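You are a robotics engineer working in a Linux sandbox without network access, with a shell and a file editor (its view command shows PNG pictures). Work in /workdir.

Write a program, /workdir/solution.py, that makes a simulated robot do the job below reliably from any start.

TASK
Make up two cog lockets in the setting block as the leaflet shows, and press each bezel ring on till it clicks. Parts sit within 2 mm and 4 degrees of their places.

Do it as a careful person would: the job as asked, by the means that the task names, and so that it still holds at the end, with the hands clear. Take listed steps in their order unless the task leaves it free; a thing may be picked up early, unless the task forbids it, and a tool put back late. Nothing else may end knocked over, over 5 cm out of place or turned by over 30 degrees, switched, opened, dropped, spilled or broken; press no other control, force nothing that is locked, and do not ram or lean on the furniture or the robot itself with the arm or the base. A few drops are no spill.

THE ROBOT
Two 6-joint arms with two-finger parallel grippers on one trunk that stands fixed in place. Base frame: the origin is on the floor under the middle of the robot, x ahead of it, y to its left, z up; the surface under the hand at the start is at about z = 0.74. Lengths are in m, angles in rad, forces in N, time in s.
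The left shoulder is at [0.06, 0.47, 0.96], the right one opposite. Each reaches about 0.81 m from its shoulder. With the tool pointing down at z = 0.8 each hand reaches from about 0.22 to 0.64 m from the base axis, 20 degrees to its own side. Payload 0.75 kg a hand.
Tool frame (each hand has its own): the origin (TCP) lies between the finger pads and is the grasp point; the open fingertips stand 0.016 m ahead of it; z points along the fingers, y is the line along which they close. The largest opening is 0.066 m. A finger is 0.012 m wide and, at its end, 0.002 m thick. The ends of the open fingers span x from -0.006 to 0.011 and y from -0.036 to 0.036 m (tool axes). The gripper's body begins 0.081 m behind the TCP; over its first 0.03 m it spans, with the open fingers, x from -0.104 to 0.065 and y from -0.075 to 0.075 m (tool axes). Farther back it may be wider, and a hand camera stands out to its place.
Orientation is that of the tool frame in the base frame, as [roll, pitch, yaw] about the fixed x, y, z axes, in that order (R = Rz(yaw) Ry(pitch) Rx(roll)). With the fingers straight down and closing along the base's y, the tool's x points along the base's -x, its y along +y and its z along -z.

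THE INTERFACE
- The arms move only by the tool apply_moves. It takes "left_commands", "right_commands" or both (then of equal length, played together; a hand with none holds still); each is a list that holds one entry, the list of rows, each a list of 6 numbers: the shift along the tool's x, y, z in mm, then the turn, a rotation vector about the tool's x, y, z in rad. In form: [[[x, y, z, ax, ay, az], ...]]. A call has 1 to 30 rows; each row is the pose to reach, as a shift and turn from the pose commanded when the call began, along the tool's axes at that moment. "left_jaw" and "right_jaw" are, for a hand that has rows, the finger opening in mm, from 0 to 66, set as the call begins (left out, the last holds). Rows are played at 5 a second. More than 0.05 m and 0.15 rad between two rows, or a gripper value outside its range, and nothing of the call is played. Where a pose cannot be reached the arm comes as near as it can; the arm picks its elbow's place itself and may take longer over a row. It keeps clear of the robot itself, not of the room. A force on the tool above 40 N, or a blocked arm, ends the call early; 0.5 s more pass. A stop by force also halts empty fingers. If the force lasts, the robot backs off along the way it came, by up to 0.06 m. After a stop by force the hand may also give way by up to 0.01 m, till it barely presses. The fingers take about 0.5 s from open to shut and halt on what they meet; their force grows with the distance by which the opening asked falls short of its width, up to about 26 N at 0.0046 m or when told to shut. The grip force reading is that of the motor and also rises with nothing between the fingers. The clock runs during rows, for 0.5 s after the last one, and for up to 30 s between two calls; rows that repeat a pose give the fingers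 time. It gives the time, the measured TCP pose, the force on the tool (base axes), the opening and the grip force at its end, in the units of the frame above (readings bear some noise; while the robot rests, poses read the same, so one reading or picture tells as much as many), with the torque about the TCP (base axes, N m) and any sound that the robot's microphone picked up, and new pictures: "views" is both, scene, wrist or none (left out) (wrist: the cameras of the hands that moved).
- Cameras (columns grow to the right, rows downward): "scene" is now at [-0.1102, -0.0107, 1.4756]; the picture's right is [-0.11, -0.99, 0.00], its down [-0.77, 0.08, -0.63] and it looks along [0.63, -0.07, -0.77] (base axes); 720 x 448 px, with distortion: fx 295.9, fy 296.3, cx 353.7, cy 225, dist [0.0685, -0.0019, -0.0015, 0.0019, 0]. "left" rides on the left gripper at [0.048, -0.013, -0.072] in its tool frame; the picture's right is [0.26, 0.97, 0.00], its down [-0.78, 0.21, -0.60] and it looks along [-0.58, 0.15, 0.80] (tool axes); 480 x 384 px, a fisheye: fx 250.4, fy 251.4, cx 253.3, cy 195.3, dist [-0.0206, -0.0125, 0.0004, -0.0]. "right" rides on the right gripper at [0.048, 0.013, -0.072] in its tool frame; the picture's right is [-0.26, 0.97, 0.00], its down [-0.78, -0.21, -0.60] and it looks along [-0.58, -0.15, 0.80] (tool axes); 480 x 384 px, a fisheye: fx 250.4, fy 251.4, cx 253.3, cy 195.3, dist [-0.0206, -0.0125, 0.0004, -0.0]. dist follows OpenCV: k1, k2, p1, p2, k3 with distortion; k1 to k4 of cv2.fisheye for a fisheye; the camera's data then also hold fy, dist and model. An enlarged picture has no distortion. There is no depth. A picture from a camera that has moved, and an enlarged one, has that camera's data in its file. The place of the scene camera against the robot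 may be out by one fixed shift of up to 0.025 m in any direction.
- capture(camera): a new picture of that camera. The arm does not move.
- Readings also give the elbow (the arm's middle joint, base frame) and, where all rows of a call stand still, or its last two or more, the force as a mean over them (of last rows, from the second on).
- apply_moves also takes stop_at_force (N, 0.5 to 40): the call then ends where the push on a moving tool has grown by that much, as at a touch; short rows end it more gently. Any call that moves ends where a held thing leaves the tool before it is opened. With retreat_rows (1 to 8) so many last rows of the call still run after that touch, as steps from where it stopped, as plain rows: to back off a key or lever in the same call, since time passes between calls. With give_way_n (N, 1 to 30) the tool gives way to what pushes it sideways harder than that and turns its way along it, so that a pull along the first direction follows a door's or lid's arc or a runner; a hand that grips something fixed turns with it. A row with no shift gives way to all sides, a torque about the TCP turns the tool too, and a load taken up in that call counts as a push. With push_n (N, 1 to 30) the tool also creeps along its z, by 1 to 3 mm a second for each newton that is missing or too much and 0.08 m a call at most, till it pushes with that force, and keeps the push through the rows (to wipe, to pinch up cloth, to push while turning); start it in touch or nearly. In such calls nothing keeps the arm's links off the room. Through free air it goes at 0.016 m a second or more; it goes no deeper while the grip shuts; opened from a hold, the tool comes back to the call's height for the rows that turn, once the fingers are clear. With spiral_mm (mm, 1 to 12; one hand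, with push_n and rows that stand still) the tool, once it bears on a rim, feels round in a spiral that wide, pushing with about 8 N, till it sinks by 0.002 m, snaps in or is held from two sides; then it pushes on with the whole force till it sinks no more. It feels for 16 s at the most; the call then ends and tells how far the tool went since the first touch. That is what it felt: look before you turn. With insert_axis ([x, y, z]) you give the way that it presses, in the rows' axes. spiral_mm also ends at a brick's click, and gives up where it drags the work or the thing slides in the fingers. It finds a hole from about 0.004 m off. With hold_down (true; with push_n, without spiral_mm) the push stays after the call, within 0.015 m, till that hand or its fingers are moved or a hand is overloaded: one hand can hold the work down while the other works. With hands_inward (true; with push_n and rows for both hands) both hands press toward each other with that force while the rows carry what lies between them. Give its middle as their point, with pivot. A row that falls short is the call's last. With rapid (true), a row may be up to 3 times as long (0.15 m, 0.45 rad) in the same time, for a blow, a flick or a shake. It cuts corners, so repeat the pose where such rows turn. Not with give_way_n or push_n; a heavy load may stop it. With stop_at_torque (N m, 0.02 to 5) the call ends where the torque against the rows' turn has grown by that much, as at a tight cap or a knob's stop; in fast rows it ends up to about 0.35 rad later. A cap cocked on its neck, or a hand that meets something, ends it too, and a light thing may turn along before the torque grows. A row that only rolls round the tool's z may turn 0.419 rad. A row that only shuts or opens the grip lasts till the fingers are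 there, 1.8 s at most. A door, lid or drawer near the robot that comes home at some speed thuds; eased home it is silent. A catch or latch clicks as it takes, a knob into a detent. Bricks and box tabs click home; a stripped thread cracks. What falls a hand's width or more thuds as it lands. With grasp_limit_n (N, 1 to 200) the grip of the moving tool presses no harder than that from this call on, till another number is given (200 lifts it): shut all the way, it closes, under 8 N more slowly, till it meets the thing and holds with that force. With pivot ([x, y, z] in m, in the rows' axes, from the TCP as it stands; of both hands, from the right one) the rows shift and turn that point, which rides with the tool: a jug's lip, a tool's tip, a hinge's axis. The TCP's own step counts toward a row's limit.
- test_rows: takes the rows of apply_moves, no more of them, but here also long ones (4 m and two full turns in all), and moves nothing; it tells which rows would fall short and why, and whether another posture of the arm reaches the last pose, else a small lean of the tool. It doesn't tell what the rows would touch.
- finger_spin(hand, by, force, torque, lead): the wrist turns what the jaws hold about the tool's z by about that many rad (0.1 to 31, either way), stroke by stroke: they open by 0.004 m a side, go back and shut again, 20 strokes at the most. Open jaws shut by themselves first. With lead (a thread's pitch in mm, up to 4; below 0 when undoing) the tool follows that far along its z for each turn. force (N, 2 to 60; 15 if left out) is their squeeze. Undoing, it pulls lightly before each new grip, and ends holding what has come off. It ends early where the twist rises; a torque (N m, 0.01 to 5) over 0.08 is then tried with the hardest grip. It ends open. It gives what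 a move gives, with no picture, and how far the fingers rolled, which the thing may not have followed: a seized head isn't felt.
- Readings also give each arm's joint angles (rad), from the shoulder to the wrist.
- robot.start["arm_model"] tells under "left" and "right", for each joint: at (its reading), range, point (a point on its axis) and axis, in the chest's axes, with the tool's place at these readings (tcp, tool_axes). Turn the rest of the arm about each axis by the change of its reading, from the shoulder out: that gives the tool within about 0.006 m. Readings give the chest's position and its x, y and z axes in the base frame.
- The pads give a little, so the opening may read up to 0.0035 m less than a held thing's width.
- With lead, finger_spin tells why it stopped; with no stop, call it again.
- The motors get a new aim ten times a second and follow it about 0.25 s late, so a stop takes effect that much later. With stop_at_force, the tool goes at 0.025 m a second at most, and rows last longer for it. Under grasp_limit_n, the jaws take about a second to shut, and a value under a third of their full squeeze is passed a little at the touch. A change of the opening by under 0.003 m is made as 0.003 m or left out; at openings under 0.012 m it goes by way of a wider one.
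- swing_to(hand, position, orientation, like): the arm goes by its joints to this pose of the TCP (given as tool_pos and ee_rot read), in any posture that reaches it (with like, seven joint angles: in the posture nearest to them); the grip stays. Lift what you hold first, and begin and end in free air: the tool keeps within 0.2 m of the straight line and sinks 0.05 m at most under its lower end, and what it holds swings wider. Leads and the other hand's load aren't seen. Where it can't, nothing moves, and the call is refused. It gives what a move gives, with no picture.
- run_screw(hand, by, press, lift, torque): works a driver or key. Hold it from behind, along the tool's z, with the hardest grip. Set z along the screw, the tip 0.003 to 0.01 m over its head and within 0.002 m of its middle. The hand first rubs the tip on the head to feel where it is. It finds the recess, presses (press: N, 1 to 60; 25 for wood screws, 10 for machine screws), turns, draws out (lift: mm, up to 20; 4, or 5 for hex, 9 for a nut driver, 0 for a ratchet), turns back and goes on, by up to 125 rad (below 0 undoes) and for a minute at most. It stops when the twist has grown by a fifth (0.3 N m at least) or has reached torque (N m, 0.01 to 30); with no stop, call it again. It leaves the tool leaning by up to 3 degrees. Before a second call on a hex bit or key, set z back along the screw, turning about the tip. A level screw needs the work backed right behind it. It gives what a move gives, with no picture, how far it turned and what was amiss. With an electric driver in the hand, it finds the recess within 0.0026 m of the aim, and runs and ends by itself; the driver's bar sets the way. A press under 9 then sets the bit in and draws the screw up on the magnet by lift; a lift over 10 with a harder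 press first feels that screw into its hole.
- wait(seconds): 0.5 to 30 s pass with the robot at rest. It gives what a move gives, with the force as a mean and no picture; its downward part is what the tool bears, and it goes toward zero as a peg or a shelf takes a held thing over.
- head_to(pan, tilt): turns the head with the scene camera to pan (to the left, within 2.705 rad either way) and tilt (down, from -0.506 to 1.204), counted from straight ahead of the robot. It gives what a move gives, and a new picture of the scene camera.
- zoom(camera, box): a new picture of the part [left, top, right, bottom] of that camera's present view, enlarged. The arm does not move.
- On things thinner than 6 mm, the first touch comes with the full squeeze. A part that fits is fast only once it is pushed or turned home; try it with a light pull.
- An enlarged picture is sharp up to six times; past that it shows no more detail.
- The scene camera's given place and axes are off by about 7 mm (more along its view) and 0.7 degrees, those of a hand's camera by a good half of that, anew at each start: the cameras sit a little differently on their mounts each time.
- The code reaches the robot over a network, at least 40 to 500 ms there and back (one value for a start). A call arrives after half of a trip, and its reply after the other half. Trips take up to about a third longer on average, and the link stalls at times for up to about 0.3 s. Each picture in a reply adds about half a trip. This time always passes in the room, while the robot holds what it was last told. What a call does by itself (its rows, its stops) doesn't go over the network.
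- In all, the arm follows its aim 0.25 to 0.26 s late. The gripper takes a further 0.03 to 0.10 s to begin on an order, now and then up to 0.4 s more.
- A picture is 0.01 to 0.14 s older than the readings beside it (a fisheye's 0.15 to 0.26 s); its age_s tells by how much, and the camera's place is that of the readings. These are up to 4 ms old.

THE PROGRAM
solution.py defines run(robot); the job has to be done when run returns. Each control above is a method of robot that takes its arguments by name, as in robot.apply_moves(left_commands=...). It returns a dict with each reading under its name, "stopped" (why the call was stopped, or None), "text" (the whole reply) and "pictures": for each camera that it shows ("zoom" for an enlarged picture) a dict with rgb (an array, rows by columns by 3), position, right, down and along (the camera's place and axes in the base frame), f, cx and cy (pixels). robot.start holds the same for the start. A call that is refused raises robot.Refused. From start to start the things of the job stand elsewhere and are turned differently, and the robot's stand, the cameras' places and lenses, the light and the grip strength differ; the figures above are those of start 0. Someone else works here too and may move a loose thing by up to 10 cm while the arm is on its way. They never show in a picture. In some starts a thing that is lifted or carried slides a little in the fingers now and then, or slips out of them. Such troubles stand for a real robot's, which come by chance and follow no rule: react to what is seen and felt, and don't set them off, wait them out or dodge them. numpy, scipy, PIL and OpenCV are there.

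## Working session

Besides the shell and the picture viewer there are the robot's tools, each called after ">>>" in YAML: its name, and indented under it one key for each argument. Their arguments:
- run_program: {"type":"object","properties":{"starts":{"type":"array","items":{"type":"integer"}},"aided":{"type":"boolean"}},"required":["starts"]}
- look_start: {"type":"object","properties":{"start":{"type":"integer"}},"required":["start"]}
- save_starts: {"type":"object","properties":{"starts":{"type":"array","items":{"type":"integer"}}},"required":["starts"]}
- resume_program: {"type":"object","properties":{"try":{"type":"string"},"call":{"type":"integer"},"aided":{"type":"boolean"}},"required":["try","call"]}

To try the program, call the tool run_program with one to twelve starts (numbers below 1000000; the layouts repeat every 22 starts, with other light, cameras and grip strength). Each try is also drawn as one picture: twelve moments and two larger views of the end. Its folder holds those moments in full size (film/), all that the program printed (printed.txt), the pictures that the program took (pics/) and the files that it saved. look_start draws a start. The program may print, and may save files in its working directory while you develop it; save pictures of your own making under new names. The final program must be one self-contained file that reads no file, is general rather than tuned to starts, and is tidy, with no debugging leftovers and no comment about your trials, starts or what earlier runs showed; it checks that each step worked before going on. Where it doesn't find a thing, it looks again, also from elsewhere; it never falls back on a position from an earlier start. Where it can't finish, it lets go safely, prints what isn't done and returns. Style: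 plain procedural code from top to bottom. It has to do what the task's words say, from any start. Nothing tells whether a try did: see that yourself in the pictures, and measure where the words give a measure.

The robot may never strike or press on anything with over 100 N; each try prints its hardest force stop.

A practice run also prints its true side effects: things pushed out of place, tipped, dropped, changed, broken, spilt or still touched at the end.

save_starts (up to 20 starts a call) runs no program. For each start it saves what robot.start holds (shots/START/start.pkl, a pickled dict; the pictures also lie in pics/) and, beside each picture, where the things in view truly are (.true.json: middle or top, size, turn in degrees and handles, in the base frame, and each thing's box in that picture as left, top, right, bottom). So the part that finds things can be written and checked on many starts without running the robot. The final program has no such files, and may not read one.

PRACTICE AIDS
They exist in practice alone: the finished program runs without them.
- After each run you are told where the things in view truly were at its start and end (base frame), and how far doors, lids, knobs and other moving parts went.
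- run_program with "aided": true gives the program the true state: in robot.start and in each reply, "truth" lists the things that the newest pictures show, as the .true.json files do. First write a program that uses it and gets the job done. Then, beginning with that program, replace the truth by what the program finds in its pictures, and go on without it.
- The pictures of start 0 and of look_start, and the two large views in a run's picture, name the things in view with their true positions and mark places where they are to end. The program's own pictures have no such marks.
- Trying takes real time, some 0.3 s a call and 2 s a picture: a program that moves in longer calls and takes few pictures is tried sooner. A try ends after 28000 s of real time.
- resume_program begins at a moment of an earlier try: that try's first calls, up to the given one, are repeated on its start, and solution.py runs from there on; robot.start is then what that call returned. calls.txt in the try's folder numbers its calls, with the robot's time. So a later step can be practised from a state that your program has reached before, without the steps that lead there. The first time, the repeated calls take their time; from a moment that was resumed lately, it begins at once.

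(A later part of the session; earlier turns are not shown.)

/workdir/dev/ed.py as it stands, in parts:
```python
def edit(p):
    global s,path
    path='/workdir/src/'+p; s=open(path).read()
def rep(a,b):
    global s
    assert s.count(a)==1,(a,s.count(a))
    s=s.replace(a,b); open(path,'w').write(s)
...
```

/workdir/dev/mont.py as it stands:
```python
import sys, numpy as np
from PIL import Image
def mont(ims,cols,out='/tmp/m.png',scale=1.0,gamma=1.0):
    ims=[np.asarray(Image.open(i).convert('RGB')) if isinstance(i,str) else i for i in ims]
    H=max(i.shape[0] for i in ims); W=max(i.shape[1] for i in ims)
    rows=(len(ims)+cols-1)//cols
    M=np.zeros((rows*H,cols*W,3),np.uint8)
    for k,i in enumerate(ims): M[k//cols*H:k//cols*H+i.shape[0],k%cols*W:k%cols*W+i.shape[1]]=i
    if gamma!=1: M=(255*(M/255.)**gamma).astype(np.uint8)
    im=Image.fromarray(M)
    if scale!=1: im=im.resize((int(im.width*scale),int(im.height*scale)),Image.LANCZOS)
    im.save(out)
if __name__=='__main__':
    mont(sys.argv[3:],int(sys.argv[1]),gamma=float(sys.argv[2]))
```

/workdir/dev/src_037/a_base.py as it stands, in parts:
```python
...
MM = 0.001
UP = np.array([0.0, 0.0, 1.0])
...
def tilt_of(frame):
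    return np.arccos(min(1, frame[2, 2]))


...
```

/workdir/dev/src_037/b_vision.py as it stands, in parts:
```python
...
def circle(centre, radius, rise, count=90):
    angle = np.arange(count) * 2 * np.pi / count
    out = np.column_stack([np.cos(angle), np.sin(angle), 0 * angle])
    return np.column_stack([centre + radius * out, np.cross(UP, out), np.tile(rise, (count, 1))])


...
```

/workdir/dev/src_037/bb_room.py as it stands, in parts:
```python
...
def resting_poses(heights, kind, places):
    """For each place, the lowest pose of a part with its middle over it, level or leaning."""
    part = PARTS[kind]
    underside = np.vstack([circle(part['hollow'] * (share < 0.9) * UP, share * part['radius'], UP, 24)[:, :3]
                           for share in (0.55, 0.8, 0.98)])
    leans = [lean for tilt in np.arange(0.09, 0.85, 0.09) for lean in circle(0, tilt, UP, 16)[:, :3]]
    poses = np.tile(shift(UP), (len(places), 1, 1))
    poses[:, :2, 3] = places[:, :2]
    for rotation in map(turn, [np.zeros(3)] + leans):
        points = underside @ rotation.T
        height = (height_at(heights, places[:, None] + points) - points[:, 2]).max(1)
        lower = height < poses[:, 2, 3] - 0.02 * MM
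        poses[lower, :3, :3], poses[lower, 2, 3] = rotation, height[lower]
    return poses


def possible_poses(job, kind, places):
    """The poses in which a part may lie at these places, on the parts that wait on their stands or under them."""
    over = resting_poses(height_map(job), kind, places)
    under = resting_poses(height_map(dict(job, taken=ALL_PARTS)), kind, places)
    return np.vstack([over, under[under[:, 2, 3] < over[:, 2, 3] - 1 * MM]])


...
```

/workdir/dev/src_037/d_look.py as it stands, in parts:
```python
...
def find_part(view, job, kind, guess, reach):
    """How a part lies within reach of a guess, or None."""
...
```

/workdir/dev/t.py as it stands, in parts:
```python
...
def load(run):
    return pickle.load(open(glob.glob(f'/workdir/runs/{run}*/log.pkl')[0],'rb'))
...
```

```bash
cd /workdir && cat dev/t.py dev/t27.py dev/build.sh dev/aids.py dev/harness.py; cat dev/t55.py dev/finds.py; cat dev/t41.py
```

```text
import sys,pickle,glob,time
sys.path.insert(0,'/workdir/dev')
from mont import mont
import numpy as np
np.set_printoptions(suppress=True,precision=2,linewidth=220)
for _f in sorted(glob.glob('/workdir/src/[a-y]*.py')): exec(compile(open(_f).read(),_f,'exec'))
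def draw(pic,T,outs,s=1,hidden=None,gamma=0.7):
    im=(255*(pic['rgb']/255.)**gamma).astype(np.uint8)
    if hidden is not None: im[hidden,1]=np.minimum(im[hidden,1].astype(int)+40,255)
    im=cv2.resize(im,None,fx=s,fy=s,interpolation=cv2.INTER_CUBIC)
    if isinstance(outs,np.ndarray): outs=[outs]
    for X,col in zip(outs,[(255,0,0),(0,255,0),(0,255,255),(255,0,255),(255,255,0)]*4):
        Xc=apply(inverse(T),X[:,:3]); uv=project(pic,Xc)
        for (u,v),z in zip(uv,Xc[:,2]):
            if z>0.01 and abs(u)<2000 and abs(v)<2000: cv2.circle(im,(int(((u+.5)*s-.5)*16),int(((v+.5)*s-.5)*16)),10,col,-1,cv2.LINE_AA,4)
    return im
def rpose(r,h): return pose(Rotation.from_euler('xyz',r[h+'_ee_rot']).as_matrix(), r[h+'_tool_pos'])

def note(*a,**k): pass
def truth(*a): pass
def true_pose(*a): pass
def load(run):
    return pickle.load(open(glob.glob(f'/workdir/runs/{run}*/log.pkl')[0],'rb'))
def fake_arms(L):
    s=L[0][1]
    class R:
        start=s
        def zoom(self,camera,box): return ([e[3] for e in L if e[0]=='call' and e[1]=='zoom' and e[2]['camera']==camera]+[e[3] for e in L if e[0]=='call' and e[1]=='zoom'])[0]
    return {n:make_arm(R(),n) for n in ('right','left')}
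def commands(L):
    """yields index, name, args, reply, q_cmd, q_read"""
    A=fake_arms(L); T={n:forward(a,a['command'])[0] for n,a in A.items()}
    for i,e in enumerate(L):
        if e[0]=='call' and e[1]=='apply_moves':
            for n in A:
                if n+'_commands' in e[2]:
                    row=np.array(e[2][n+'_commands'][0][-1]); T[n]=T[n]@pose(turn(row[3:]),row[:3]/1000)
                    q=read_angles(A[n],e[3]); yield i,n,e[2],e[3],joint_angles(A[n],T[n],q),q,A[n]
exec(open('/workdir/dev/t.py').read())
from PIL import Image
ims=[]; C={}
for a in sys.argv[1:]:
    run,idx=a.split(':')
    L=C.setdefault(run,None) or load(run); C[run]=L
    for i in idx.split(','):
        back=i.count('-'); j=int(i.strip('-'))+1
        for _ in range(back+1):
            j-=1
            while not (L[j][0]=='note' and L[j][1]=='close_up'): j-=1
        v=L[j][4]['view']; outs=[]; k=j+1
        while k<len(L) and L[k][0]=='note':
            if 'outline' in L[k][4]: outs.append(L[k][4]['outline'][::4])
            k+=1
        im=draw(v['picture'],v['camera'],outs,s=1.1)[:400,60:460].copy()
        cv2.putText(im,f'{run[-6:]} {j}',(5,20),0,0.6,(255,255,0),2); ims.append(im)
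while len(ims)%4: ims.append(ims[0]*0)
Image.fromarray(np.vstack([np.hstack(ims[i:i+4]) for i in range(0,len(ims),4)])).save('/tmp/m.png')
#!/bin/sh
# usage: build.sh TASKFILE [odds of practice drops]
cd /workdir; (cat $(LC_ALL=C ls src/[a-y]*.py) ${1:-src/z_run.py} dev/aids.py; echo "DROP_ODDS = dict(${2})"; cat dev/harness.py) > solution.py; python3 -c "import ast;ast.parse(open('/workdir/solution.py').read())"


# ---- development aids
WORDS = {'case': 'locket case', 'disc': 'brass disc', 'cog': 'copper cog', 'lens': 'domed lens', 'bezel': 'bezel ring'}
def truths():
    return [LOG[0][1].get('truth') or []] + [e[3]['truth'] for e in LOG if e[0] == 'call' and e[3].get('truth')]
def true_frame(name):
    B = [t for tt in truths() for t in tt if t['name'] == name][-1]
    return level(np.array([*B['centre'][:2], 0.74]), np.radians(B['yaw'] + 90)) @ shift([-0.035 * (name != 'setting block'), 0, 0])
def true_thing(kind, side):
    F = inverse(true_frame('setting block'))
    for T in truths()[::-1]:
        C = [t for t in T if WORDS[kind] in t['name'] and apply(F, t['centre'])[1] * side > -0.035]
        if C: return max(C, key=lambda t: apply(F, t['centre'])[1] * side)
def true_pose(kind, side, frame='blue job board'):
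    if not truths()[-1]: return None
    t = true_thing(kind, side)
    half = dict(case=5.75, disc=0.5, cog=1, lens=3.5, bezel=2.75)[kind] * MM
    return inverse(true_frame(frame)) @ level(np.array(t['centre']), np.radians(t['yaw'] + 90)) @ shift([-4.4 * MM * (kind == 'case'), 0, -half])
def truth(arm, kind, side):
    P = true_pose(kind, side, 'setting block')
    return P is not None and (kind, np.round((P[:3, 3] - pocket_place(side)) / MM, 1).tolist(), round(np.degrees(yaw_of(P))), true_thing(kind, side)['tilt'])
DROPS = {}
def mishap(arm, job, kind, side, stage, goal):
    """Practice only: opens the fingers on the way, to try the recovery."""
    first = (kind, side) not in DROPS
    if first:
        rng = np.random.default_rng(int(abs(LOG[0][1]['left_tool_pos'][0]) * 1e4) + int(arm['reply']['time_s'] * 10))
        DROPS[kind, side] = [rng.choice(['way', 'hover', 'miss', 'none'], p=DROP_ODDS.get(kind, [0, 0, 0, 1])), max(0, rng.uniform(-0.15, 1)), rng]
    plan, fraction, rng = DROPS[kind, side]
    if plan != stage: return
    DROPS[kind, side][0] = 'none'
    if stage == 'miss':
        angle, far = rng.uniform(0, 7), (1 + fraction * (5 if kind == 'case' else 11)) * MM
        settle(arm, shift(far * np.array([np.cos(angle), np.sin(angle), 0])) @ goal, 1 * MM, 1.5 * MM)
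        return note('MISS', arm, kind, side, far / MM * np.array([np.cos(angle), np.sin(angle)]))
    if stage == 'way':
        end = angles_for(arm, shift((CRUISE - goal[2, 3]) * UP) @ goal) + arm['lag']
        go(arm, [arm['command'] + fraction * (end - arm['command'])])
    else:
        angle = rng.uniform(0, 7)
        settle(arm, shift(fraction * 5 * MM * np.array([np.cos(angle), np.sin(angle), 0]) - 4 * MM * UP) @ goal, 1.5 * MM, 1.5 * MM)
    play(arm, [arm['command']] * 3, 66 * MM)
    note('DROP', arm, kind, side, stage, round(fraction, 2), hand_now(arm)[:3, 3] / MM)
    arm['load'] = None
    raise Trouble('dropped for practice')


# ---- development harness
import pickle as _pickle
LOG = []
def note(tag, arm=None, *a, **k):
    LOG.append(('note', tag, arm and arm['name'], a, k))
    if a:
        with np.printoptions(suppress=True, precision=2, linewidth=200):
            with open('notes.txt', 'a') as f: print(len(LOG) - 1, tag, arm['name'][0] if arm else '', *a, file=f)
class _Robot:
    def __init__(self, robot): self._r = robot; self.start = robot.start; self.Refused = robot.Refused; self.n = 0; LOG.append(('start', robot.start))
    def __getattr__(self, name):
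        def call(**k):
            r = getattr(self._r, name)(**k); self.n += 1
            LOG.append(('call', name, k, r, self.n)); return r
        return call
_run = run
def run(robot):
    try: _run(_Robot(robot))
    finally: _pickle.dump(LOG, open('log.pkl', 'wb'))
exec(open('/workdir/dev/finds.py').read())
N=[]
def note(tag,arm,*a,**k):
    if tag=='find_part': N.append(a)
seen=set()
for kind in PARTS:
  yes=[];no=[]
  for o in finds(*sys.argv[1:]):
    if o['kind']!=kind: continue
    T=o['truth']; there=np.hypot(*(T[:3,3]-o['near'])[:2])<o['reach']
    key=(o['tag'][:6],o['kind'],tuple((T[:3,3]*300).round()),tuple((o['near'][:2]*100).round()),round(yaw_of(o['view']['hand'])*2))
    if key in seen or (T[2,3]>0.028 and np.hypot(T[0,3],abs(T[1,3])-0.045)<0.004): continue
    seen.add(key)
    P=resting_poses(height_map(o['job']),kind,np.array([o['near']]))[0]; f=find_part(o['view'],o['job'],kind,P,o['reach']); a=N[-1]
    if there:
        err=None if f is None else np.hypot(*(f-T)[:2,3])/MM
        yes.append('%.2f/%.2f'%a[1:3]+('' if err is not None and err<2.2 and abs(np.degrees(tilt_of(f))-o['tilt'])<6 else ' [%s tilt %s err %s %s]'%(o['tag'],o['tilt'],err and round(err,1),f is not None and round(np.degrees(tilt_of(f))))))
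    else: no.append('%.2f/%.2f'%a[1:3]+(' [%s FALSE]'%o['tag'] if f is not None else ''))
  print(kind,'there:',*yes); print('   not there:',*no)
exec(open('/workdir/dev/loose.py').read())
import os
def finds(*pats):
    """close-ups in which a part was sought: tag kind view near reach job truth"""
    for run in sorted(sum((glob.glob(f'/workdir/runs/{a}*') for a in pats),[])):
        c=run+'/finds.pkl'; name=run.split('/')[-1].replace('start','')
        if not os.path.exists(c):
            L=pickle.load(open(run+'/log.pkl','rb')); out=[]; job=dict(board=np.eye(4),block=np.eye(4),taken=set(),done=set()); T=None; tr=None
            for i,e in enumerate(L):
                if e[0]!='note': continue
                if e[1]=='PART': kind,side=e[3][:2]; T=level(stand_place(kind,side),0); tr=(kind,0,0,0); fresh=True; job=dict(job,taken=job['taken']|{(kind,side)})
                if e[1]=='close_up': v=e[4]['view']
                if e[1]=='survey': job,T,tr=e[4]['job'],e[4]['truth'],e[3][2]; fresh=False
                if e[1]=='loose': out.append(dict(tag=f'{name}:{i}',kind=kind,view=v,near=e[4]['truth'][:3,3]+[0.003,-0.003,0],reach=0.012,job=job,truth=e[4]['truth'],tilt=tr[3],fresh=False))
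                if e[1]=='find_part':
                    near=e[4].get('near', v['hand'][:3,3]*[1,1,0]); out.append(dict(tag=f'{name}:{i}',kind=kind,view=v,near=near,reach=e[4].get('reach',0.012+0.016*(np.hypot(near[0],abs(near[1])-0.045)<0.006)),job=e[4].get('job',job),truth=T,tilt=tr[3],fresh=fresh))
            pickle.dump(out,open(c,'wb'))
        yield from pickle.load(open(c,'rb'))
exec(open('/workdir/dev/t.py').read())
np.set_printoptions(precision=1)
keep=sys.argv[2].split(',') if len(sys.argv)>2 else ['PART','DROP','MISS','offset','TROUBLE','inspect','touch','lifted','nudged','SEATED','FAILED','FLIPPED','pressed']
for run in sorted(glob.glob(f'/workdir/runs/{sys.argv[1]}*')):
    L=pickle.load(open(run+'/log.pkl','rb')); print(run[-10:]); last=None
    for i,e in enumerate(L):
        if e[0]=='call' and e[3].get('stopped') : print('   ',i,'STOP',e[3]['stopped'][:70])
        if e[0]!='note' or e[1].strip() not in keep: continue
        a=e[3]
        if e[1]=='inspect': a=a[-1][1:] if a[-1] else a
        print('' if e[1]=='PART' else '   ',i,e[1],(e[2] or ' ')[0],*a)
```

```bash
cd /workdir && python3 dev/t27.py 037_start120:1237,1455 && grep -n "" runs/037_start120/notes.txt | sed -n '/PART  bezel 1/,$p' | grep -v settle | cut -c1-220 | head -120
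```

```text
629:1065 PART  bezel 1 731.6
630:1066 plan l -0.71
631:1067 choose l 0.63 [-0.44 -0.73]
632:1072 look l [0.96 0.  ] [-11.68   1.95 -13.36] [ 0.19  1.22 -0.45] block [ 0.22 -0.09] 0.0
635:1078 look l [0.94 0.  ] [ 0.51 -0.5   0.22] [ 0.07 -0.21  0.06] block [ 0.22 -0.09] 0.0
636:1081   locate  0.78 [ 79.61 227.44  20.98] 0.0 0
637:1082   locate  1.0 [ 79.59 227.43  21.11] -0.0 0
638:1083   locate  1.0 [ 79.59 227.43  21.11] -0.0 0
639:1084   locate  1.0 [ 79.59 227.43  21.11] -0.0 0
640:1085   locate  1.0 [ 79.59 227.43  21.11] -0.0 0
641:1086   locate  1.0 [ 79.59 227.43  21.11] -0.0 0
642:1087   locate  1.0 [ 79.67 227.33  20.88] 0.0 2
643:1088   locate  1.0 [ 79.59 227.43  21.11] -0.0 0
644:1089   locate  1.0 [ 79.64 227.49  21.23] -0.0 1
645:1090   locate  1.0 [ 79.67 227.41  21.06] 0.0 2
646:1091   locate  1.0 [ 79.59 227.43  21.11] -0.0 0
647:1092   locate  1.0 [ 79.67 227.33  20.89] 0.0 2
648:1093   locate  1.0 [ 79.54 227.36  21.04] -0.0 2
649:1094   locate  1.0 [ 79.64 227.49  21.24] -0.0 1
650:1095   locate  1.0 [ 79.58 227.52  21.36] 0.0 1
651:1096 find_part  bezel 0.78 1.0 [ 79.59 227.43  21.11] 0
652:1097 grip l [ 78.69 227.86  18.11] 8.5 ('bezel', [80.0, 183.0, -9.7], 0, 0)
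659:1112   locate  1.0 [ 80.45 229.26  20.94] -0.0 0
660:1113   check l [-0.85 -1.83  0.17] 1.0
661:1117   locate  1.0 [ 80.04 226.89  20.98] -0.0 0
662:1118 lifted l [ 2.63 -0.07  4.72] 0.1 1.0 50.3 ('bezel', [80.0, 181.0, -9.7], 2, 0)
663:1120 TROUBLE  the left arm was stopped: stopped in row 5 (left hand): the held thing left the tool; the 
664:1127 look r [0.96 0.93] [11.26 -9.03  5.61] [-1.63 -2.43  2.18] block [0.08 1.03] 0.1
665:1130 look l [0.94 0.85] [  8.15 -13.95  -6.88] [ 3.47 -1.9  -3.26] block [-0.45  0.85] 0.1
666:1131 plan r 0.14
667:1132 choose r 0.35 [0.56]
668:1136 look r [0.98 0.95] [4.49 3.54 7.31] [ 0.88 -0.28 -0.67] block [-0.03 -0.21] 0.0
669:1137 plan r 0.14
670:1138 choose r 0.35 [0.59 0.59]
671:1141 look r [0.99 0.9 ] [ 0.32 -0.36 -0.02] [-0.2  -0.07 -0.12] block [ 0.25 -0.25] -0.0
674:1147 look r [0.96 0.91] [-0.94  0.64 -0.24] [0.03 0.18 0.11] block [ 0.48 -0.41] 0.1
675:1150   locate  0.88 [ 0.19 44.22 30.72] -0.1 0
676:1153   locate  0.87 [ 0.25 44.24 30.83] -0.1 0
677:1154 inspect  bezel 1 0.7 [ 0.7  0.1 -0. ] ('bezel', [89.0, 174.0, -11.7], 6, 25)
678:1155   tones  -0.34 0.33
679:1156 plan r 0.2
680:1157 choose r 0.47 [0.61]
681:1162 look r [0.94 0.88] [ 1.09 -2.1  -0.73] [-0.05  0.12 -0.35] block [-0.68  0.05] -0.9
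682:1163 survey r bezel 1 ('bezel', [89.0, 174.0, -11.7], 6, 25)
683:1164 plan l 0.28
684:1165 choose l 0.63 [-0.56]
685:1169 look l [0.99 0.64] [ 3.44 -0.9   1.02] [0.28 0.67 0.25] block [-0.13  0.09] 0.1
686:1170 survey l bezel 1 ('bezel', [89.0, 174.0, -11.7], 6, 25)
687:1171 plan l 0.14
688:1172 choose l 0.35 [-0.53]
689:1175 look l [0.91 0.81] [-3.81 -3.99 -2.61] [ 0.13  0.02 -0.84] block [-1.53  1.41] -0.9
690:1176 survey l bezel 1 ('bezel', [89.0, 174.0, -11.7], 6, 25)
691:1177 leads  [  0.43 156.    -3.     6.61] [  0.42  39.   147.     9.  ] [  0.42 156.    12.     6.61] [ 89.   219.    19.25]
692:1178 plan r 0.14
693:1179 choose r 0.35 [0.59]
694:1183 look r [0.99 0.92] [ 0.45 -0.56  1.71] [ 0.07 -0.35  0.06] block [-0.16 -0.15] -0.3
696:1187 look r [0.96 0.92] [-1.54  2.56 -1.09] [-0.    0.14  0.2 ] block [ 0.42 -0.5 ] 0.0
697:1190   locate  0.42 [-2.01 45.31 40.28] 0.1 6
698:1191   locate  0.5 [ 0.09 44.43 31.55] -0.0 0
699:1192   locate  0.48 [-0.55 44.84 42.01] 0.1 5
700:1193   locate  0.43 [-0.24 44.59 42.96] 0.1 5
701:1194   locate  0.45 [-0.1  43.52 42.63] -0.1 5
702:1195   locate  0.49 [ 0.11 45.95 42.25] 0.1 7
703:1196   locate  0.5 [-0.34 45.23 42.16] 0.1 6
704:1197   locate  0.44 [-0.4  44.01 42.28] -0.0 4
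705:1198   locate  0.45 [-0.2 43.5 43. ] -0.4 9
706:1199   locate  0.49 [-0.26 45.06 43.01] 0.4 9
707:1200   locate  0.51 [-0.75 43.26 42.36] -0.8 14
708:1201   locate  0.47 [-0.03 43.18 42.04] -0.1 4
709:1202   locate  0.49 [ 0.03 45.32 42.84] 0.0 6
710:1203   locate  0.52 [ 0.54 42.81 42.15] 0.0 6
711:1204   locate  0.48 [-0.82 43.35 42.31] -0.8 14
712:1205 find_part  bezel 0.42 0.5 [ 0.09 44.43 31.55] 0
713:1206 plan l 0.84
714:1207 choose l 0.35 [-0.44]
715:1213 look l [0.88 0.03] [-2.69  6.42 -2.46] [-0.31  0.76  0.72] block [ 0.08 -0.54] 0.1
718:1219 look l [0.87 0.  ] [ 0.   -2.41  0.15] [-0.01 -0.1  -0.11] block [ 0.42 -0.5 ] 0.0
719:1222   locate  0.45 [ 86.45 221.66  23.46] 0.5 11
720:1223   locate  0.28 [ 78.33 230.25  21.04] -0.0 0
721:1224   locate  0.42 [ 87.2  220.98  23.22] 0.5 11
722:1225   locate  0.42 [ 87.21 221.05  23.46] 0.5 11
723:1226   locate  0.42 [ 87.21 221.1   23.67] 0.5 11
724:1227   locate  0.42 [ 87.2  221.06  23.54] 0.5 11
725:1228   locate  0.42 [ 87.21 220.87  22.74] 0.5 11
726:1229   locate  0.42 [ 87.21 221.14  23.8 ] 0.5 10
727:1230   locate  0.41 [ 87.19 221.08  23.64] 0.5 11
728:1231   locate  0.42 [ 87.19 221.09  23.53] 0.3 11
729:1232   locate  0.4 [ 87.08 220.65  22.58] 0.4 12
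730:1233   locate  0.3 [ 86.69 220.56  22.2 ] 0.5 11
731:1234   locate  0.33 [ 81.31 226.33  23.84] 0.5 11
732:1235   locate  0.34 [ 81.41 226.49  23.62] 0.3 11
733:1236   locate  0.17 [ 81.96 225.44  23.23] 0.5 11
734:1237 find_part  bezel 0.45 0.42 [ 87.2  220.98  23.22] 11
735:1238 plan r 0.48
736:1239 choose r 0.63 [0.38]
737:1245 look r [0.71 0.38] [-3.4  -2.82 -6.  ] [-0.39  0.32  0.13] block [ 0.82 -0.55] 0.1
740:1251 look r [0.68 0.12] [-0.26  1.32 -0.47] [0.   0.07 0.07] block [ 0.92 -0.42] 0.1
741:1254   locate  0.1 [164.39  -2.34   4.63] -0.0 11
742:1255   locate  0.04 [156.2   -3.69   6.59] 0.0 16
743:1256   locate  0.09 [165.42  -2.36   4.82] 0.0 11
744:1257   locate  0.08 [165.27  -2.13   5.38] 0.0 10
745:1258   locate  0.09 [165.2   -3.04   5.37] 0.0 10
746:1259   locate  0.08 [161.67 -10.98   5.23] 0.0 10
747:1260   locate  0.08 [161.69 -10.24   5.22] 0.0 10
748:1261   locate  0.1 [161.57  -2.94   5.02] -0.0 10
749:1262   locate  0.08 [161.69 -11.73   5.24] -0.0 10
750:1263   locate  0.08 [165.67   4.82   5.43] 0.0 10
751:1264   locate  0.1 [161.54  -1.8    5.03] -0.0 10
752:1265   locate  0.08 [161.69  -9.15   5.22] 0.0 10
753:1266   locate  0.08 [165.62   3.93   5.44] 0.0 10
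754:1267   locate  0.08 [161.69  -8.02   5.22] 0.0 10
755:1268   locate  0.08 [165.34  -0.84   5.42] 0.0 10
756:1269 find_part  bezel 0.1 0.09 [165.42  -2.36   4.82] 11
757:1270 plan l 0.19
758:1271 choose l 0.47 [-0.58]
759:1277 look l [0.95 0.9 ] [5.83 0.   4.91] [ 0.01 -0.49  0.13] block [ 0.38 -0.13] 0.2
763:1285 look l [0.91 0.85] [-1.07 -3.41  0.29] [-0.06 -0.13 -0.37] block [ 0.12 -0.43] 0.3
764:1288   locate  0.15 [ 40.82 152.04   9.09] -0.0 0
765:1289   locate  0.11 [ 37.58 146.91   9.01] 0.0 0
766:1290   locate  0.09 [ 41.32 152.38   9.12] -0.0 0
```

View /tmp/m.png

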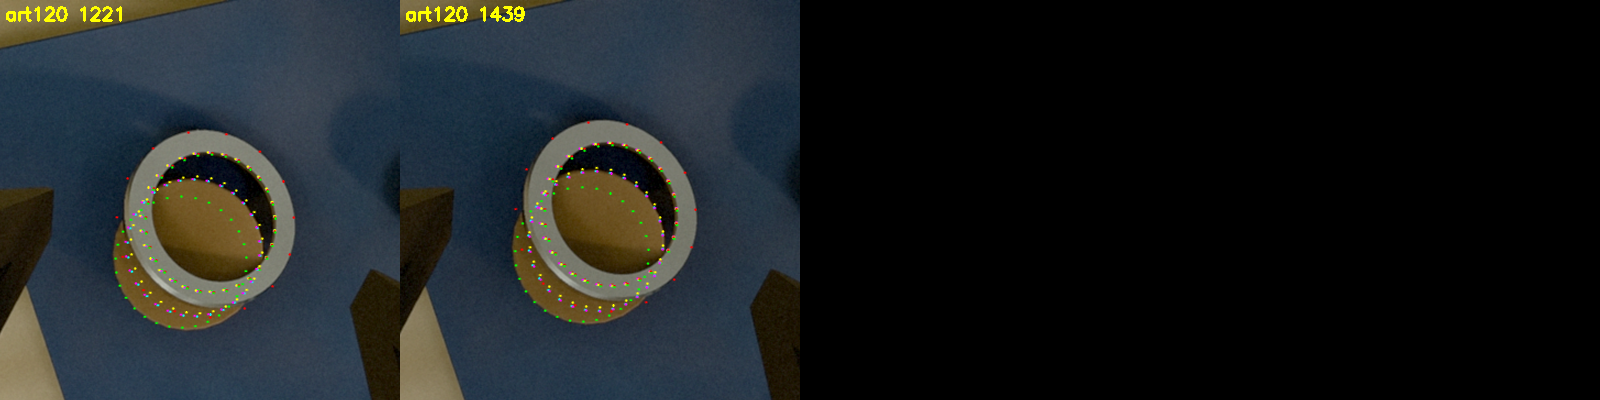

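```bash
cd /workdir && cat dev/loose.py | head -30; ls runs | sed 's/_start.*//' | uniq -c | tail -22 | tr '\n' ' '; cat > dev/t80.py <<'EOF'
exec(open('/workdir/dev/t.py').read())
from PIL import Image
L=load('037_start120')
e=L[1237]; k=e[4]; v=L[1221][4]['view']; job=k['job']
P=possible_poses(job,'bezel',np.array([[0.089,0.219,0],[0.090,0.218,0],[0.088,0.220,0],[0.091,0.217,0]]))
for p in P: print(p[:3,3]/MM,np.degrees(tilt_of(p)))
N=[]
def note(tag,arm,*a,**k):
    print(tag,*a)
f=find_part(v,job,'bezel',k['guess'],k['reach'])
print(f)
EOF
python3 dev/t80.py | head -8
```

```text
exec(open('/workdir/dev/t.py').read())
from PIL import Image
def looses(*pats):
    """first survey/loose pictures after each trouble"""
    import os
    for run in sorted(sum((glob.glob(f'/workdir/runs/{a}*') for a in pats),[])):
        c=run+'/loose.pkl'
        if not os.path.exists(c):
            L=pickle.load(open(run+'/log.pkl','rb')); out=[]; cur=None
            for i,e in enumerate(L):
                if e[0]!='note': continue
                if e[1]=='PART': kind,side=e[3][:2]
                if e[1]=='close_up': v=e[4]['view']
                if e[1]=='TROUBLE': cur=dict(tag=f"{run.split('/')[-1].replace('start','')}:{i}",kind=kind,side=side,surveys=[]); out.append(cur)
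                if cur is None: continue
                if e[1]=='inspect' and 'seat' not in cur: cur.update(seat=v,pocket=e[4]['pocket'],neck=e[4]['neck'])
                if e[1]=='survey': cur['surveys'].append(e[4]['view']); cur.update(truth=e[4]['truth'],job=e[4]['job'],tr=e[3][2])
                if e[1]=='loose' and 'near' not in cur: cur.update(near=v,truth2=e[4]['truth'])
                if e[1]=='PART': cur=None
            pickle.dump([o for o in out if 'tr' in o],open(c,'wb'))
        yield from pickle.load(open(c,'rb'))
def save(ims,n=6,f='/tmp/m.png'):
    ims=list(ims)
    while len(ims)%n: ims.append(ims[0]*0)
    Image.fromarray(np.vstack([np.hstack(ims[i:i+n]) for i in range(0,len(ims),n)])).save(f)
def label(im,t):
    im=np.ascontiguousarray(im); cv2.putText(im,t,(3,14),0,0.45,(255,255,0),1,cv2.LINE_AA); return im
      2 016       3 017       4 018       1 019       1 020       2 021       2 022       8 023      12 024       2 025       4 026       2 027       2 028      12 029       2 030       4 031       1 032       1 033       4 034       5 035       4 036      12 037 [ 89.   219.    22.11] 15.469860468532225
[ 90.   218.    21.26] 20.626480624709647
[ 88.   220.    22.78] 10.313240312354807
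[ 91.   217.    21.26] 20.626480624709647
  locate 0.45 [ 86.45 221.66  23.46] 0.5 11
  locate 0.28 [ 78.33 230.25  21.04] -0.0 0
  locate 0.42 [ 87.2  220.98  23.22] 0.5 11
  locate 0.42 [ 87.21 221.05  23.46] 0.5 11
```

```bash
cd /workdir && (time python3 dev/t55.py 025 026 027 028 030 031 032 033 034 035 036 037_start120 2>&1 | grep -A1 '^bezel' > /tmp/before.txt) 2>&1 | grep real; cat /tmp/before.txt
cat > /tmp/e.py <<'EOF'
exec(open('/workdir/dev/ed.py').read())
edit('bb_room.py')
rep("""    underside = np.vstack([circle(part['hollow'] * (share < 0.9) * UP, share * part['radius'], UP, 24)[:, :3]
                           for share in (0.55, 0.8, 0.98)])""","""    shares = (0.8, 0.98) if kind == 'bezel' else (0.55, 0.8, 0.98)
    underside = np.vstack([circle(part['hollow'] * (share < 0.9) * UP, share * part['radius'], UP, 24)[:, :3]
                           for share in shares])""")
EOF
python3 /tmp/e.py; cat dev/ed.py; python3 dev/t80.py
```

```text
real	9m27.060s
bezel there: 0.37/0.99 0.33/0.84 0.40/0.44 [026_44:1580 tilt 6 err None False] 0.93/0.18 0.90/0.19 1.00/0.17 1.00/0.19 1.00/0.23 0.82/1.00 0.93/0.49 0.87/0.19 [026_45:1713 tilt 29 err 2.5 26] 0.77/0.88 [026_45:1770 tilt 29 err 0.6 15] 0.82/0.36 0.32/0.68 0.42/0.80 0.45/0.81 0.35/0.55 [026_46:1988 tilt 8 err None False] 0.88/0.26 0.87/0.30 0.65/0.82 0.75/0.88 0.82/1.00 0.72/0.41 0.88/0.38 0.87/0.39 0.92/0.19 0.82/1.00 0.83/1.00 0.82/1.00 0.80/0.96 0.45/0.80 0.87/1.00 0.55/0.50 [030_73:1079 tilt 26 err None False] 0.58/0.88 [030_73:1137 tilt 26 err 1.9 19] 0.57/0.98 [030_73:1155 tilt 26 err 1.9 20] 0.84/1.00 0.60/0.96 [030_73:1454 tilt 20 err 3.1 19] 0.85/0.95 0.85/1.00 0.92/0.95 0.70/0.89 0.85/1.00 0.82/0.90 0.78/0.89 0.87/1.00 0.73/1.00 0.82/0.22 [031_77:1359 tilt 165 err 0.9 11] 0.80/0.22 [031_77:1379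 tilt 165 err 1.1 12] 0.33/0.78 [031_77:1533 tilt 180 err 1.2 11] 0.43/0.82 [031_77:1555 tilt 180 err 1.1 4] 0.78/1.00 0.87/0.28 0.92/0.36 0.83/1.00 0.80/0.26 0.87/1.00 0.68/1.00 0.18/0.07 [034_91:1355 tilt 0 err None False] 1.00/0.07 0.80/1.00 0.66/1.00 0.77/1.00 0.85/0.22 0.75/0.20 0.83/1.00 0.83/0.16 0.95/0.29 0.80/1.00 0.85/1.00 0.80/1.00 0.87/1.00 0.83/1.00 0.78/1.00 0.53/0.81 0.91/1.00 0.87/1.00 0.82/1.00 0.85/1.00 0.83/1.00 0.73/1.00 0.78/1.00 0.45/0.42 [037_120:1237 tilt 25 err None False]
   not there: 0.42/0.60 0.20/0.45 0.25/0.28 0.17/0.06 0.43/0.57 0.13/0.16 0.17/0.06 0.37/0.62 0.12/0.01 0.27/0.24 0.40/0.57 0.23/0.32 0.10/0.07 0.10/0.08 0.40/0.55 0.42/0.49 0.10/0.09 0.15/0.11 0.08/0.05 0.10/0.07 0.12/0.06
def edit(p):
    global s,path
    path='/workdir/src/'+p; s=open(path).read()
def rep(a,b):
    global s
    assert s.count(a)==1,(a,s.count(a))
    s=s.replace(a,b); open(path,'w').write(s)
def between(a,b): return s[s.index(a):s.index(b,s.index(a))]
[ 89.   219.    19.78] 25.78310078088705
[ 90.   218.    19.78] 25.78310078088705
[ 88.   220.    19.78] 25.78310078088705
[ 91.   217.    19.78] 25.78310078088705
  locate 0.82 [ 87.34 220.03  20.37] 2.2 23
  locate 0.28 [ 78.33 230.25  21.04] -0.0 0
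  locate 0.89 [ 87.46 219.4   19.34] 2.8 25
  locate 0.89 [ 87.47 219.43  19.45] 2.8 25
  locate 0.89 [ 87.47 219.42  19.43] 2.8 25
  locate 0.89 [ 87.47 219.42  19.44] 2.8 25
  locate 0.89 [ 87.46 219.42  19.42] 2.8 25
  locate 0.89 [ 87.47 219.43  19.47] 2.8 25
  locate 0.89 [ 87.46 219.42  19.41] 2.8 25
  locate 0.89 [ 87.47 219.43  19.46] 2.8 25
  locate 0.89 [ 87.47 219.41  19.39] 2.8 25
  locate 0.89 [ 87.47 219.43  19.45] 2.8 25
  locate 0.89 [ 87.47 219.42  19.44] 2.8 25
  locate 0.89 [ 87.47 219.42  19.41] 2.8 25
  locate 0.89 [ 87.52 219.47  19.6 ] 2.5 25
find_part bezel 0.82 0.89 [ 87.46 219.4   19.34] 25
[[ 0.95  0.05  0.3   0.09]
 [ 0.05  0.95 -0.29  0.22]
 [-0.3   0.29  0.91  0.02]
 [ 0.    0.    0.    1.  ]]
```

```bash
cd /workdir && sed -i 's/^for kind in PARTS:/for kind in (os.environ.get("KINDS") or " ".join(PARTS)).split():/' dev/t55.py && (KINDS=bezel timeout 560 python3 dev/t55.py 025 026 027 028 030 031 032 033 034 035 036 037_start120 2>&1 | grep -A1 '^bezel')
```

```text
bezel there: 0.37/0.99 0.33/0.84 0.37/0.52 [026_44:1580 tilt 6 err None False] 0.93/0.18 0.90/0.19 1.00/0.17 1.00/0.19 1.00/0.23 0.82/1.00 0.93/0.49 0.87/0.19 [026_45:1713 tilt 29 err 2.5 26] 0.77/0.88 [026_45:1770 tilt 29 err 0.6 15] 0.82/0.36 0.30/0.66 [026_46:1736 tilt 9 err None False] 0.42/0.80 0.45/0.81 0.27/0.55 [026_46:1988 tilt 8 err None False] 0.88/0.26 0.87/0.28 0.62/0.81 0.75/0.86 0.82/1.00 0.72/0.40 0.88/0.38 0.87/0.39 0.92/0.19 0.82/1.00 0.83/1.00 0.82/1.00 0.80/0.96 0.33/0.77 0.87/1.00 0.87/0.98 0.83/0.99 0.83/0.99 0.84/1.00 0.78/0.97 [030_73:1454 tilt 20 err 3.1 19] 0.78/0.94 0.85/1.00 0.92/0.95 0.70/0.89 0.85/1.00 0.82/0.89 0.78/0.89 0.87/1.00 0.73/1.00 0.82/0.22 [031_77:1359 tilt 165 err 0.9 11] 0.80/0.22 [031_77:1379 tilt 165 err 1.1 12] 0.37/0.78 [031_77:1533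 tilt 180 err 1.2 11] 0.40/0.82 [031_77:1555 tilt 180 err 1.1 4] 0.78/1.00 0.87/0.28 0.92/0.36 0.83/1.00 0.80/0.26 0.87/1.00 0.68/1.00 0.18/0.07 [034_91:1355 tilt 0 err None False] 1.00/0.07 0.80/1.00 0.66/1.00 0.77/1.00 0.85/0.22 0.75/0.20 0.83/1.00 0.83/0.16 0.95/0.29 0.80/1.00 0.85/1.00 0.80/1.00 0.87/1.00 0.83/1.00 0.78/1.00 0.78/0.78 0.91/1.00 0.87/1.00 0.82/1.00 0.85/1.00 0.83/1.00 0.73/1.00 0.78/1.00 0.82/0.89
   not there: 0.42/0.60 0.15/0.45 0.23/0.31 0.17/0.06 0.43/0.57 0.17/0.15 0.17/0.06 0.37/0.55 0.12/0.01 0.27/0.24 0.40/0.57 0.18/0.31 0.10/0.07 0.10/0.08 0.37/0.46 0.42/0.49 0.10/0.09 0.15/0.11 0.08/0.05 0.10/0.07 0.12/0.06
```

```bash
cd /workdir && cat dev/t70.py; for s in 116 121; do echo == $s; grep -n "" runs/037_start$s/notes.txt | sed -n '/PART  cog 1/,/PART  lens/p' | grep -v locate | cut -d: -f2- | cut -c1-200; done
```

```text
exec(open('/workdir/dev/t.py').read())
exec(open('/workdir/src/z_run.py').read())
N=[]
def note(tag,arm=None,*a,**k):
    if tag=='plan': N.append(a[0])
for run in sys.argv[1:]:
    L=load(run); A=fake_arms(L); arms=list(A.values())
    B=inverse(find_board(L[0][1]['pictures']['scene']))
    for a in arms: a.update(board=B,to_board=B)
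    print(run,inverse(B)[:3,3],np.degrees(yaw_of(inverse(B))))
    old=[(e[2],e[3]) for e in L if e[0]=='note' and e[1]=='choose']
    print('  old',[(n[0],a[0],np.round(a[1],2).tolist()) for n,a in old][:30])
    job = dict(board=np.eye(4), block=np.eye(4), taken=set(), done=set(), necks={side: np.zeros(3) for side in SIDES})
    for kind in PARTS:
        for side in SIDES:
            t=time.time()
            heights = widened(height_map(dict(job, taken=job['taken'] | {(kind, side)})), 1 * MM)
            lying=level(stand_place(kind,side),0)
            c=plan_grip(arms,job,kind,side,lying,heights,POOR_GRIP)
            if c is None: print(kind,side,'NONE'); continue
            g=grip_for(heights,kind,lying,c[1],c[2][0])
            q=np.array([angles_for(dict(c[0],lean=c[1]),level(p,h)) for p,h in zip([lying[:3,3],seat_place(job,side)+15*MM*UP],c[2])])
            print('  ',kind,side,c[0]['name'],round(c[1],2),c[2],'cost',N[-1],'bite %.1f'%(g[1]/MM),'elbow',q[:,2],'j4',q[:,3],'j6',q[:,5],'%.1fs'%(time.time()-t))
            job['taken'].add((kind,side)); job['done'].add((kind,side))
    for side in SIDES:
        for tw in (None,-0.25,0.25):
            c=plan(arms,[seat_place(job,side)]*2,twist=tw); print('   seat',side,tw,c[0]['name'],round(c[1],2),c[2],N[-1])
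== 116
549 PART  cog 1 372.9
550 plan l -0.47
551 choose l 0.63 [-0.5 -0.5]
556 look l [0.93 0.97] [ 0.36 -1.79  3.04] [-0.35 -0.05 -0.22] block [ 0.2 -0.4] -0.1
558    settle l [-3.52 -1.13 -3.52] [  0.     2.58  10.83  -6.74 -10.27   6.27]
560    settle l [ 1.11 -2.25  3.04] [  0.     1.76   5.61 -29.44  -7.98  25.78]
562    settle l [-1.13  2.05 -2.35] [  0.     1.36  13.6  -36.84  -7.71  36.62]
564 look l [0.95 0.87] [1.62 0.19 0.42] [ 0.06 -0.06  0.2 ] block [ 0.16 -0.82] 0.3
596 find_part  cog 0.2 1.0 [96.61 64.04 21.52] 0
597 grip l [95.73 64.52 15.02] 8.5 ('cog', [97.0, 20.0, -10.0], 0, 0)
599    settle l [ 2.23  2.57 -0.03] [  0.     1.83   7.93 -32.23 -10.85  28.68]
601    settle l [ 0.11 -1.05  1.31] [ 0.    3.07  1.58 -2.28 -5.38 -1.32]
603    settle l [-0.74 -0.01  0.3 ] [ 0.    2.32  5.22 -6.12 -8.53  2.93]
605    settle l [-1.77 -0.24 -1.56] [  0.     2.44   6.22  -9.04 -11.07   6.15]
607    settle l [ 0.66 -2.77  3.42] [  0.     3.27   2.89 -11.71  -8.44   9.27]
609    settle l [-1.98  1.88 -4.49] [  0.     5.41   6.44 -22.79  -3.61  20.5 ]
611    settle l [ 1.51 -1.23  3.38] [  0.     2.26   2.94 -23.73  -7.87  21.12]
613    settle l [-0.51  1.45 -3.62] [  0.     5.2    3.91 -20.85  -3.33  19.42]
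615    settle l [ 0.37 -0.96  2.73] [  0.    -1.71  10.2  -19.41 -12.77  15.51]
617    settle l [0.15 0.76 0.18] [  0.    -0.53  10.84 -21.43 -13.18  16.86]
622   check l [0.72 0.89 0.21] 0.98
628 lifted l [ 0.49 -0.01  5.84] 0.0 0.98 37.7 ('cog', [97.0, 21.0, -10.0], 0, 0)
632 look l [0.95 0.89] [-0.89  3.14 -4.82] [ 0.42 -0.17  0.24] block [0.04 0.07] -0.0
634    settle l [ 0.77 -0.85  3.71] [  0.     0.1    9.62 -19.18 -12.96  14.75]
636    settle l [-1.32  0.19 -2.84] [  0.     5.39   8.9  -17.47 -11.05  15.89]
638    settle l [1.74 0.15 0.44] [  0.     3.42   4.18 -18.64  -4.98  19.07]
640 look l [0.95 0.88] [-0.5   0.41 -0.24] [0.1  0.04 0.01] block [0.09 0.05] -0.0
645   held l [-0.08  0.05 -0.5 ] 0.85
647 over l [1.33 1.33 6.62] 0.4
649    settle l [ 0.91 -0.88  3.61] [  0.     2.41   6.09 -14.57  -6.4   15.26]
651    settle l [-0.79  0.8  -2.31] [  0.     7.19   5.91 -11.98  -4.73  10.88]
653    settle l [1.08 0.65 0.37] [  0.     5.87   6.83 -14.79  -6.92  14.96]
655    settle l [-0.02 -1.39 -0.43] [ 0.    6.02  6.02 -9.01 -6.29 10.1 ]
657    settle l [-0.96  0.55 -0.04] [  0.     4.87   7.88 -11.92  -5.93  13.03]
659    settle l [0.5  0.29 0.42] [  0.     5.97   5.87 -12.68  -5.16  13.67]
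661    settle l [ 0.3  -0.84  2.28] [  0.     5.62   7.48 -13.33  -7.57  13.69]
663    settle l [-1.38  1.93 -2.28] [  0.     6.73   7.86 -14.66  -7.48  15.13]
665    settle l [ 0.23 -0.69 -0.99] [ 0.    8.31 -1.95 -8.48 -3.84  8.13]
667    settle l [ 0.99 -0.69  1.26] [  0.     6.38   1.42 -12.11  -6.27  11.96]
669    settle l [-0.   -0.88 -0.23] [  0.     6.23   2.85 -11.24  -6.64  11.13]
671    settle l [ 0.56 -1.36  0.49] [  0.     5.72   3.33 -11.95  -5.52  11.36]
673    settle l [0.26 1.12 0.29] [  0.     5.     4.98 -12.8   -4.89  13.88]
675    settle l [-0.11 -1.4   2.1 ] [  0.     5.08   5.86 -13.1   -8.07  13.27]
677    settle l [-0.15  0.27  0.12] [  0.     6.18   6.03 -15.8   -6.9   16.41]
682   held l [ 0.11 -0.07 -0.52] 0.8
684 over l [0.3  0.63 0.02] -3.4
686    settle l [2.89 1.61 0.87] [ 0.    7.57  1.97 -9.81 -2.23 11.61]
688    settle l [-0.95 -0.3   0.06] [  0.     3.92  10.69   6.17 -15.61  -3.79]
690    settle l [ 0.84 -0.4  -0.13] [  0.     4.81   9.1    4.53 -13.88  -2.45]
692    settle l [-0.61  0.16 -0.69] [  0.     4.11   9.56   7.32 -12.92  -4.83]
694    settle l [ 0.12 -0.17 -0.6 ] [  0.     3.98   9.46   5.47 -13.26  -3.96]
699   held l [-0.31  0.11 -4.5 ] 0.74
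701 over l [-0.38 -0.28 -1.05] -2.3
706 inspect  cog 1 0.71 [ 0.3 -0.4  0. ] ('cog', [0.0, -1.0, 6.0], -2, 0)
707   tones  -0.89 0.58
708   offset  [-1. -2.] 0.59 0.29
713 turns  1 0.77 [-0.09 -2.19] ('case', [0.6, 0.0, 0.3], 0, 0) ('cog', [0.0, -1.0, 6.0], -2, 0)
714 SEATED  ('cog', [0.0, -1.0, 6.0], -2, 0)
715 PART  lens -1 499.7
== 121
560 PART  cog 1 375.0
561 plan l -0.5
562 choose l 0.63 [-0.52 -0.52]
567 look l [0.94 0.96] [-0.24  1.04  0.29] [-0.08  0.07 -0.06] block [-0.08 -0.47] -0.3
569    settle l [ 0.8  -0.99  0.4 ] [ 0.    2.76  8.05 -6.95 -8.79  4.98]
571 look l [1.   0.82] [ 0.12 -0.93  0.66] [0.48 0.12 0.22] block [ 0.14 -1.32] -0.0
603 find_part  cog 0.23 1.0 [96.45 63.4  21.72] 0
604 grip l [95.58 63.9  15.22] 8.5 ('cog', [97.0, 20.0, -10.0], 0, 0)
606    settle l [-0.38 -0.9   0.98] [ 0.    1.77 10.03 -7.2  -8.42  4.14]
608    settle l [-1.34  0.81 -2.87] [  0.     1.84  11.39 -10.59  -9.74   6.73]
610    settle l [ 0.01  0.57 -1.63] [  0.    -0.73  10.3  -14.62 -12.34   8.44]
612    settle l [ 0.11 -0.96  1.78] [  0.    -0.79   7.81 -11.51  -9.07   6.03]
614    settle l [-0.77  0.74 -0.27] [  0.     0.14   7.68 -13.15  -8.3    7.92]
619   check l [0.24 0.45 0.  ] 0.98
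625 lifted l [ 2.15 -0.03  6.99] 0.0 0.97 37.8 ('cog', [98.0, 20.0, -9.0], 0, 0)
629 look l [0.99 0.93] [ 1.77  1.5  -0.87] [-0.33 -0.34  0.23] block [0.02 0.02] -0.1
631    settle l [3.72 0.95 3.2 ] [  0.     0.51   7.46 -14.28 -10.42   9.87]
633    settle l [ 0.19 -0.91  1.28] [  0.     1.95   9.91  17.58 -13.85 -18.13]
635 look l [0.98 0.92] [-1.41 -0.21 -0.4 ] [ 0.13 -0.   -0.09] block [ 0.05 -0.01] -0.0
640   held l [-0.07  0.06 -0.33] 0.77
642 over l [-1.67 -1.05  7.2 ] -0.4
644    settle l [-1.85 -2.04  1.01] [  0.     1.95  11.73  14.61 -15.16 -15.46]
646    settle l [-0.6  -0.95  0.04] [  0.     2.9   11.7    5.46 -13.5   -5.44]
648    settle l [-1.66  0.17 -2.14] [ 0.    3.65  9.32  6.3  -8.95 -6.56]
650    settle l [-0.07 -0.96  1.1 ] [ 0.    2.92  9.33  0.67 -9.61 -0.  ]
652    settle l [-0.09 -0.2  -0.17] [  0.     2.91  11.18  -3.42 -11.01   4.65]
657   held l [ 0.04 -0.02 -1.23] 0.79
659 over l [ 0.14 -0.13  0.44] -4.2
664 inspect  cog 1 0.63 [ 0.1  0.2 -0. ] ('cog', [0.0, -1.0, 6.0], -4, 0)
665   tones  -0.84 0.56
666   offset  [ 0. -2.] 0.59 0.23
671 turns  1 0.75 [-0.55 -4.4 ] ('case', [0.6, 0.0, 0.3], 0, 0) ('cog', [0.0, -1.0, 6.0], -4, 0)
672 plan r 0.19
673 choose r 0.47 [0.61 0.65]
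678 look r [0.98 0.81] [-4.12 -2.98  1.3 ] [ 0.14  0.36 -0.07] block [-0.11 -0.21] -0.2
680    settle r [ 0.79 -3.63 -3.48] [ 0.    5.77  6.66  3.39 -8.05  1.31]
682    settle r [1.31 0.37 2.23] [  0.     2.99   1.66  25.31  -8.61 -22.03]
684 look r [0.93 0.94] [-2.66  3.79 -0.48] [0.09 0.03 0.5 ] block [-0.65 -0.97] -0.6
689    settle r [-2.73  4.3   2.35] [  0.     3.05   4.26  26.35 -11.13 -22.91]
691    settle r [-0.21  0.2  -1.96] [ 0.    7.85  1.14 -7.55 -1.35 10.8 ]
693    settle r [ 1.3  -0.07  0.81] [ 0.    5.58  3.93 -9.06 -3.8  12.29]
695    settle r [ 0.59 -0.84 -0.95] [ 0.    4.72  6.86 -7.23 -6.75 11.21]
697    settle r [ 0.18 -1.92 -1.38] [ 0.    4.24  6.46 -4.06 -6.21  8.61]
699    settle r [1.07 0.45 1.27] [ 0.    3.43  7.07 -0.84 -9.12  5.53]
701    settle r [-0.26 -2.54 -2.59] [ 0.    3.91  6.99  0.94 -7.71  2.65]
703    settle r [2.07 1.36 2.98] [  0.     0.36   8.61   9.44 -17.26  -4.76]
705    settle r [-1.55 -0.38 -0.99] [ 0.    3.26  8.6  16.25 -9.43 -9.99]
707    settle r [0.31 1.63 1.47] [  0.     3.38   7.79  13.4  -10.34 -10.33]
709    settle r [0.07 0.81 0.89] [  0.     3.14  10.05  10.44 -11.28  -7.23]
711    settle r [-1.35 -0.48 -1.58] [  0.     3.47  10.27   9.12 -10.7   -4.75]
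713    settle r [0.45 0.63 0.55] [ 0.    3.59  8.27  7.65 -9.48 -3.04]
715   twist r 2.5 [-1.6  -0.96  7.49] 49.6
717   twist r 0.4 [-1.54 -1.    7.46] 49.6
719 TROUBLE  the right arm was stopped: stopped in row 1 (right hand): the held thing left the tool; th
727 look r [1.   0.87] [  9.16 -19.52  -6.41] [ 0.74  2.06 -3.55] block [-0.12  0.63] -0.0
730 look l [1.   0.79] [11.69 -4.45 -0.85] [-0.5  -0.65 -0.1 ] block [ 0.   -0.18] -0.0
731 plan r 0.14
732 choose r 0.35 [0.58]
736 look r [1.   0.95] [-9.82 -1.69 -1.56] [-1.12  0.87  0.63] block [ 0.18 -0.45] -0.0
737 plan r 0.2
738 choose r 0.51 [0.61 0.61]
741 look r [0.97 0.79] [-0.7   1.83  4.28] [ 0.12 -0.07  0.07] block [-0.03 -0.18] -0.2
743    settle r [ 1.58 -0.09  3.44] [  0.     2.91  10.48   6.76 -11.21  -1.37]
745    settle r [-1.47 -0.64 -0.07] [  0.     8.47   7.9   16.87  -8.23 -15.56]
747 look r [0.94 0.94] [ 2.48  2.   -2.36] [ 0.   -0.21 -0.  ] block [-0.55 -0.3 ] -0.6
754 inspect  cog 1 0.78 [ 0.4 -0.9 -0. ] ('cog', [1.0, -2.0, 6.0], -2, 0)
755   tones  -0.79 0.57
756   offset  [ 0. -3.] 0.55 0.24
761 turns  1 0.7 [ 3.35 -0.89] ('case', [0.6, -1.2, 0.3], 2, 0) ('cog', [1.0, -2.0, 6.0], -2, 0)
762 plan r 0.2
763 choose r 0.47 [0.61 0.59]
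766 look r [0.94 0.89] [-0.53 -1.32 -0.06] [ 0.39 -0.14 -0.14] block [-0.75 -1.59] -0.7
768    settle r [-0.77  2.32  1.46] [  0.    10.55   3.33  16.12  -4.78 -16.1 ]
770 look r [0.92 0.94] [-0.41  1.09  0.49] [-0.3   0.15  0.06] block [-0.59 -0.98] -0.6
775    settle r [-1.58  3.13  1.05] [  0.    10.68   4.86  10.13  -4.87 -10.06]
777    settle r [-1.36 -0.51 -3.93] [  0.    11.89   5.07 -12.5    1.29  15.68]
779    settle r [-0.06 -0.57  0.84] [  0.     7.23   2.64 -15.32   4.58  22.66]
781    settle r [-0.44 -0.23  0.14] [  0.     7.86   2.79 -15.06   2.77  20.43]
783   twist r -1.2 [ 0.02  0.77 10.16] 44.9
785   twist r -0.2 [ 0.47  1.01 10.18] 44.9
791 turns  1 0.78 [ 2.2  -2.45] ('case', [0.6, -1.1, 0.3], 1, 0) ('cog', [1.0, -2.0, 6.0], -3, 0)
792 SEATED  ('cog', [1.0, -2.0, 6.0], -3, 0)
793 PART  lens -1 544.0
```

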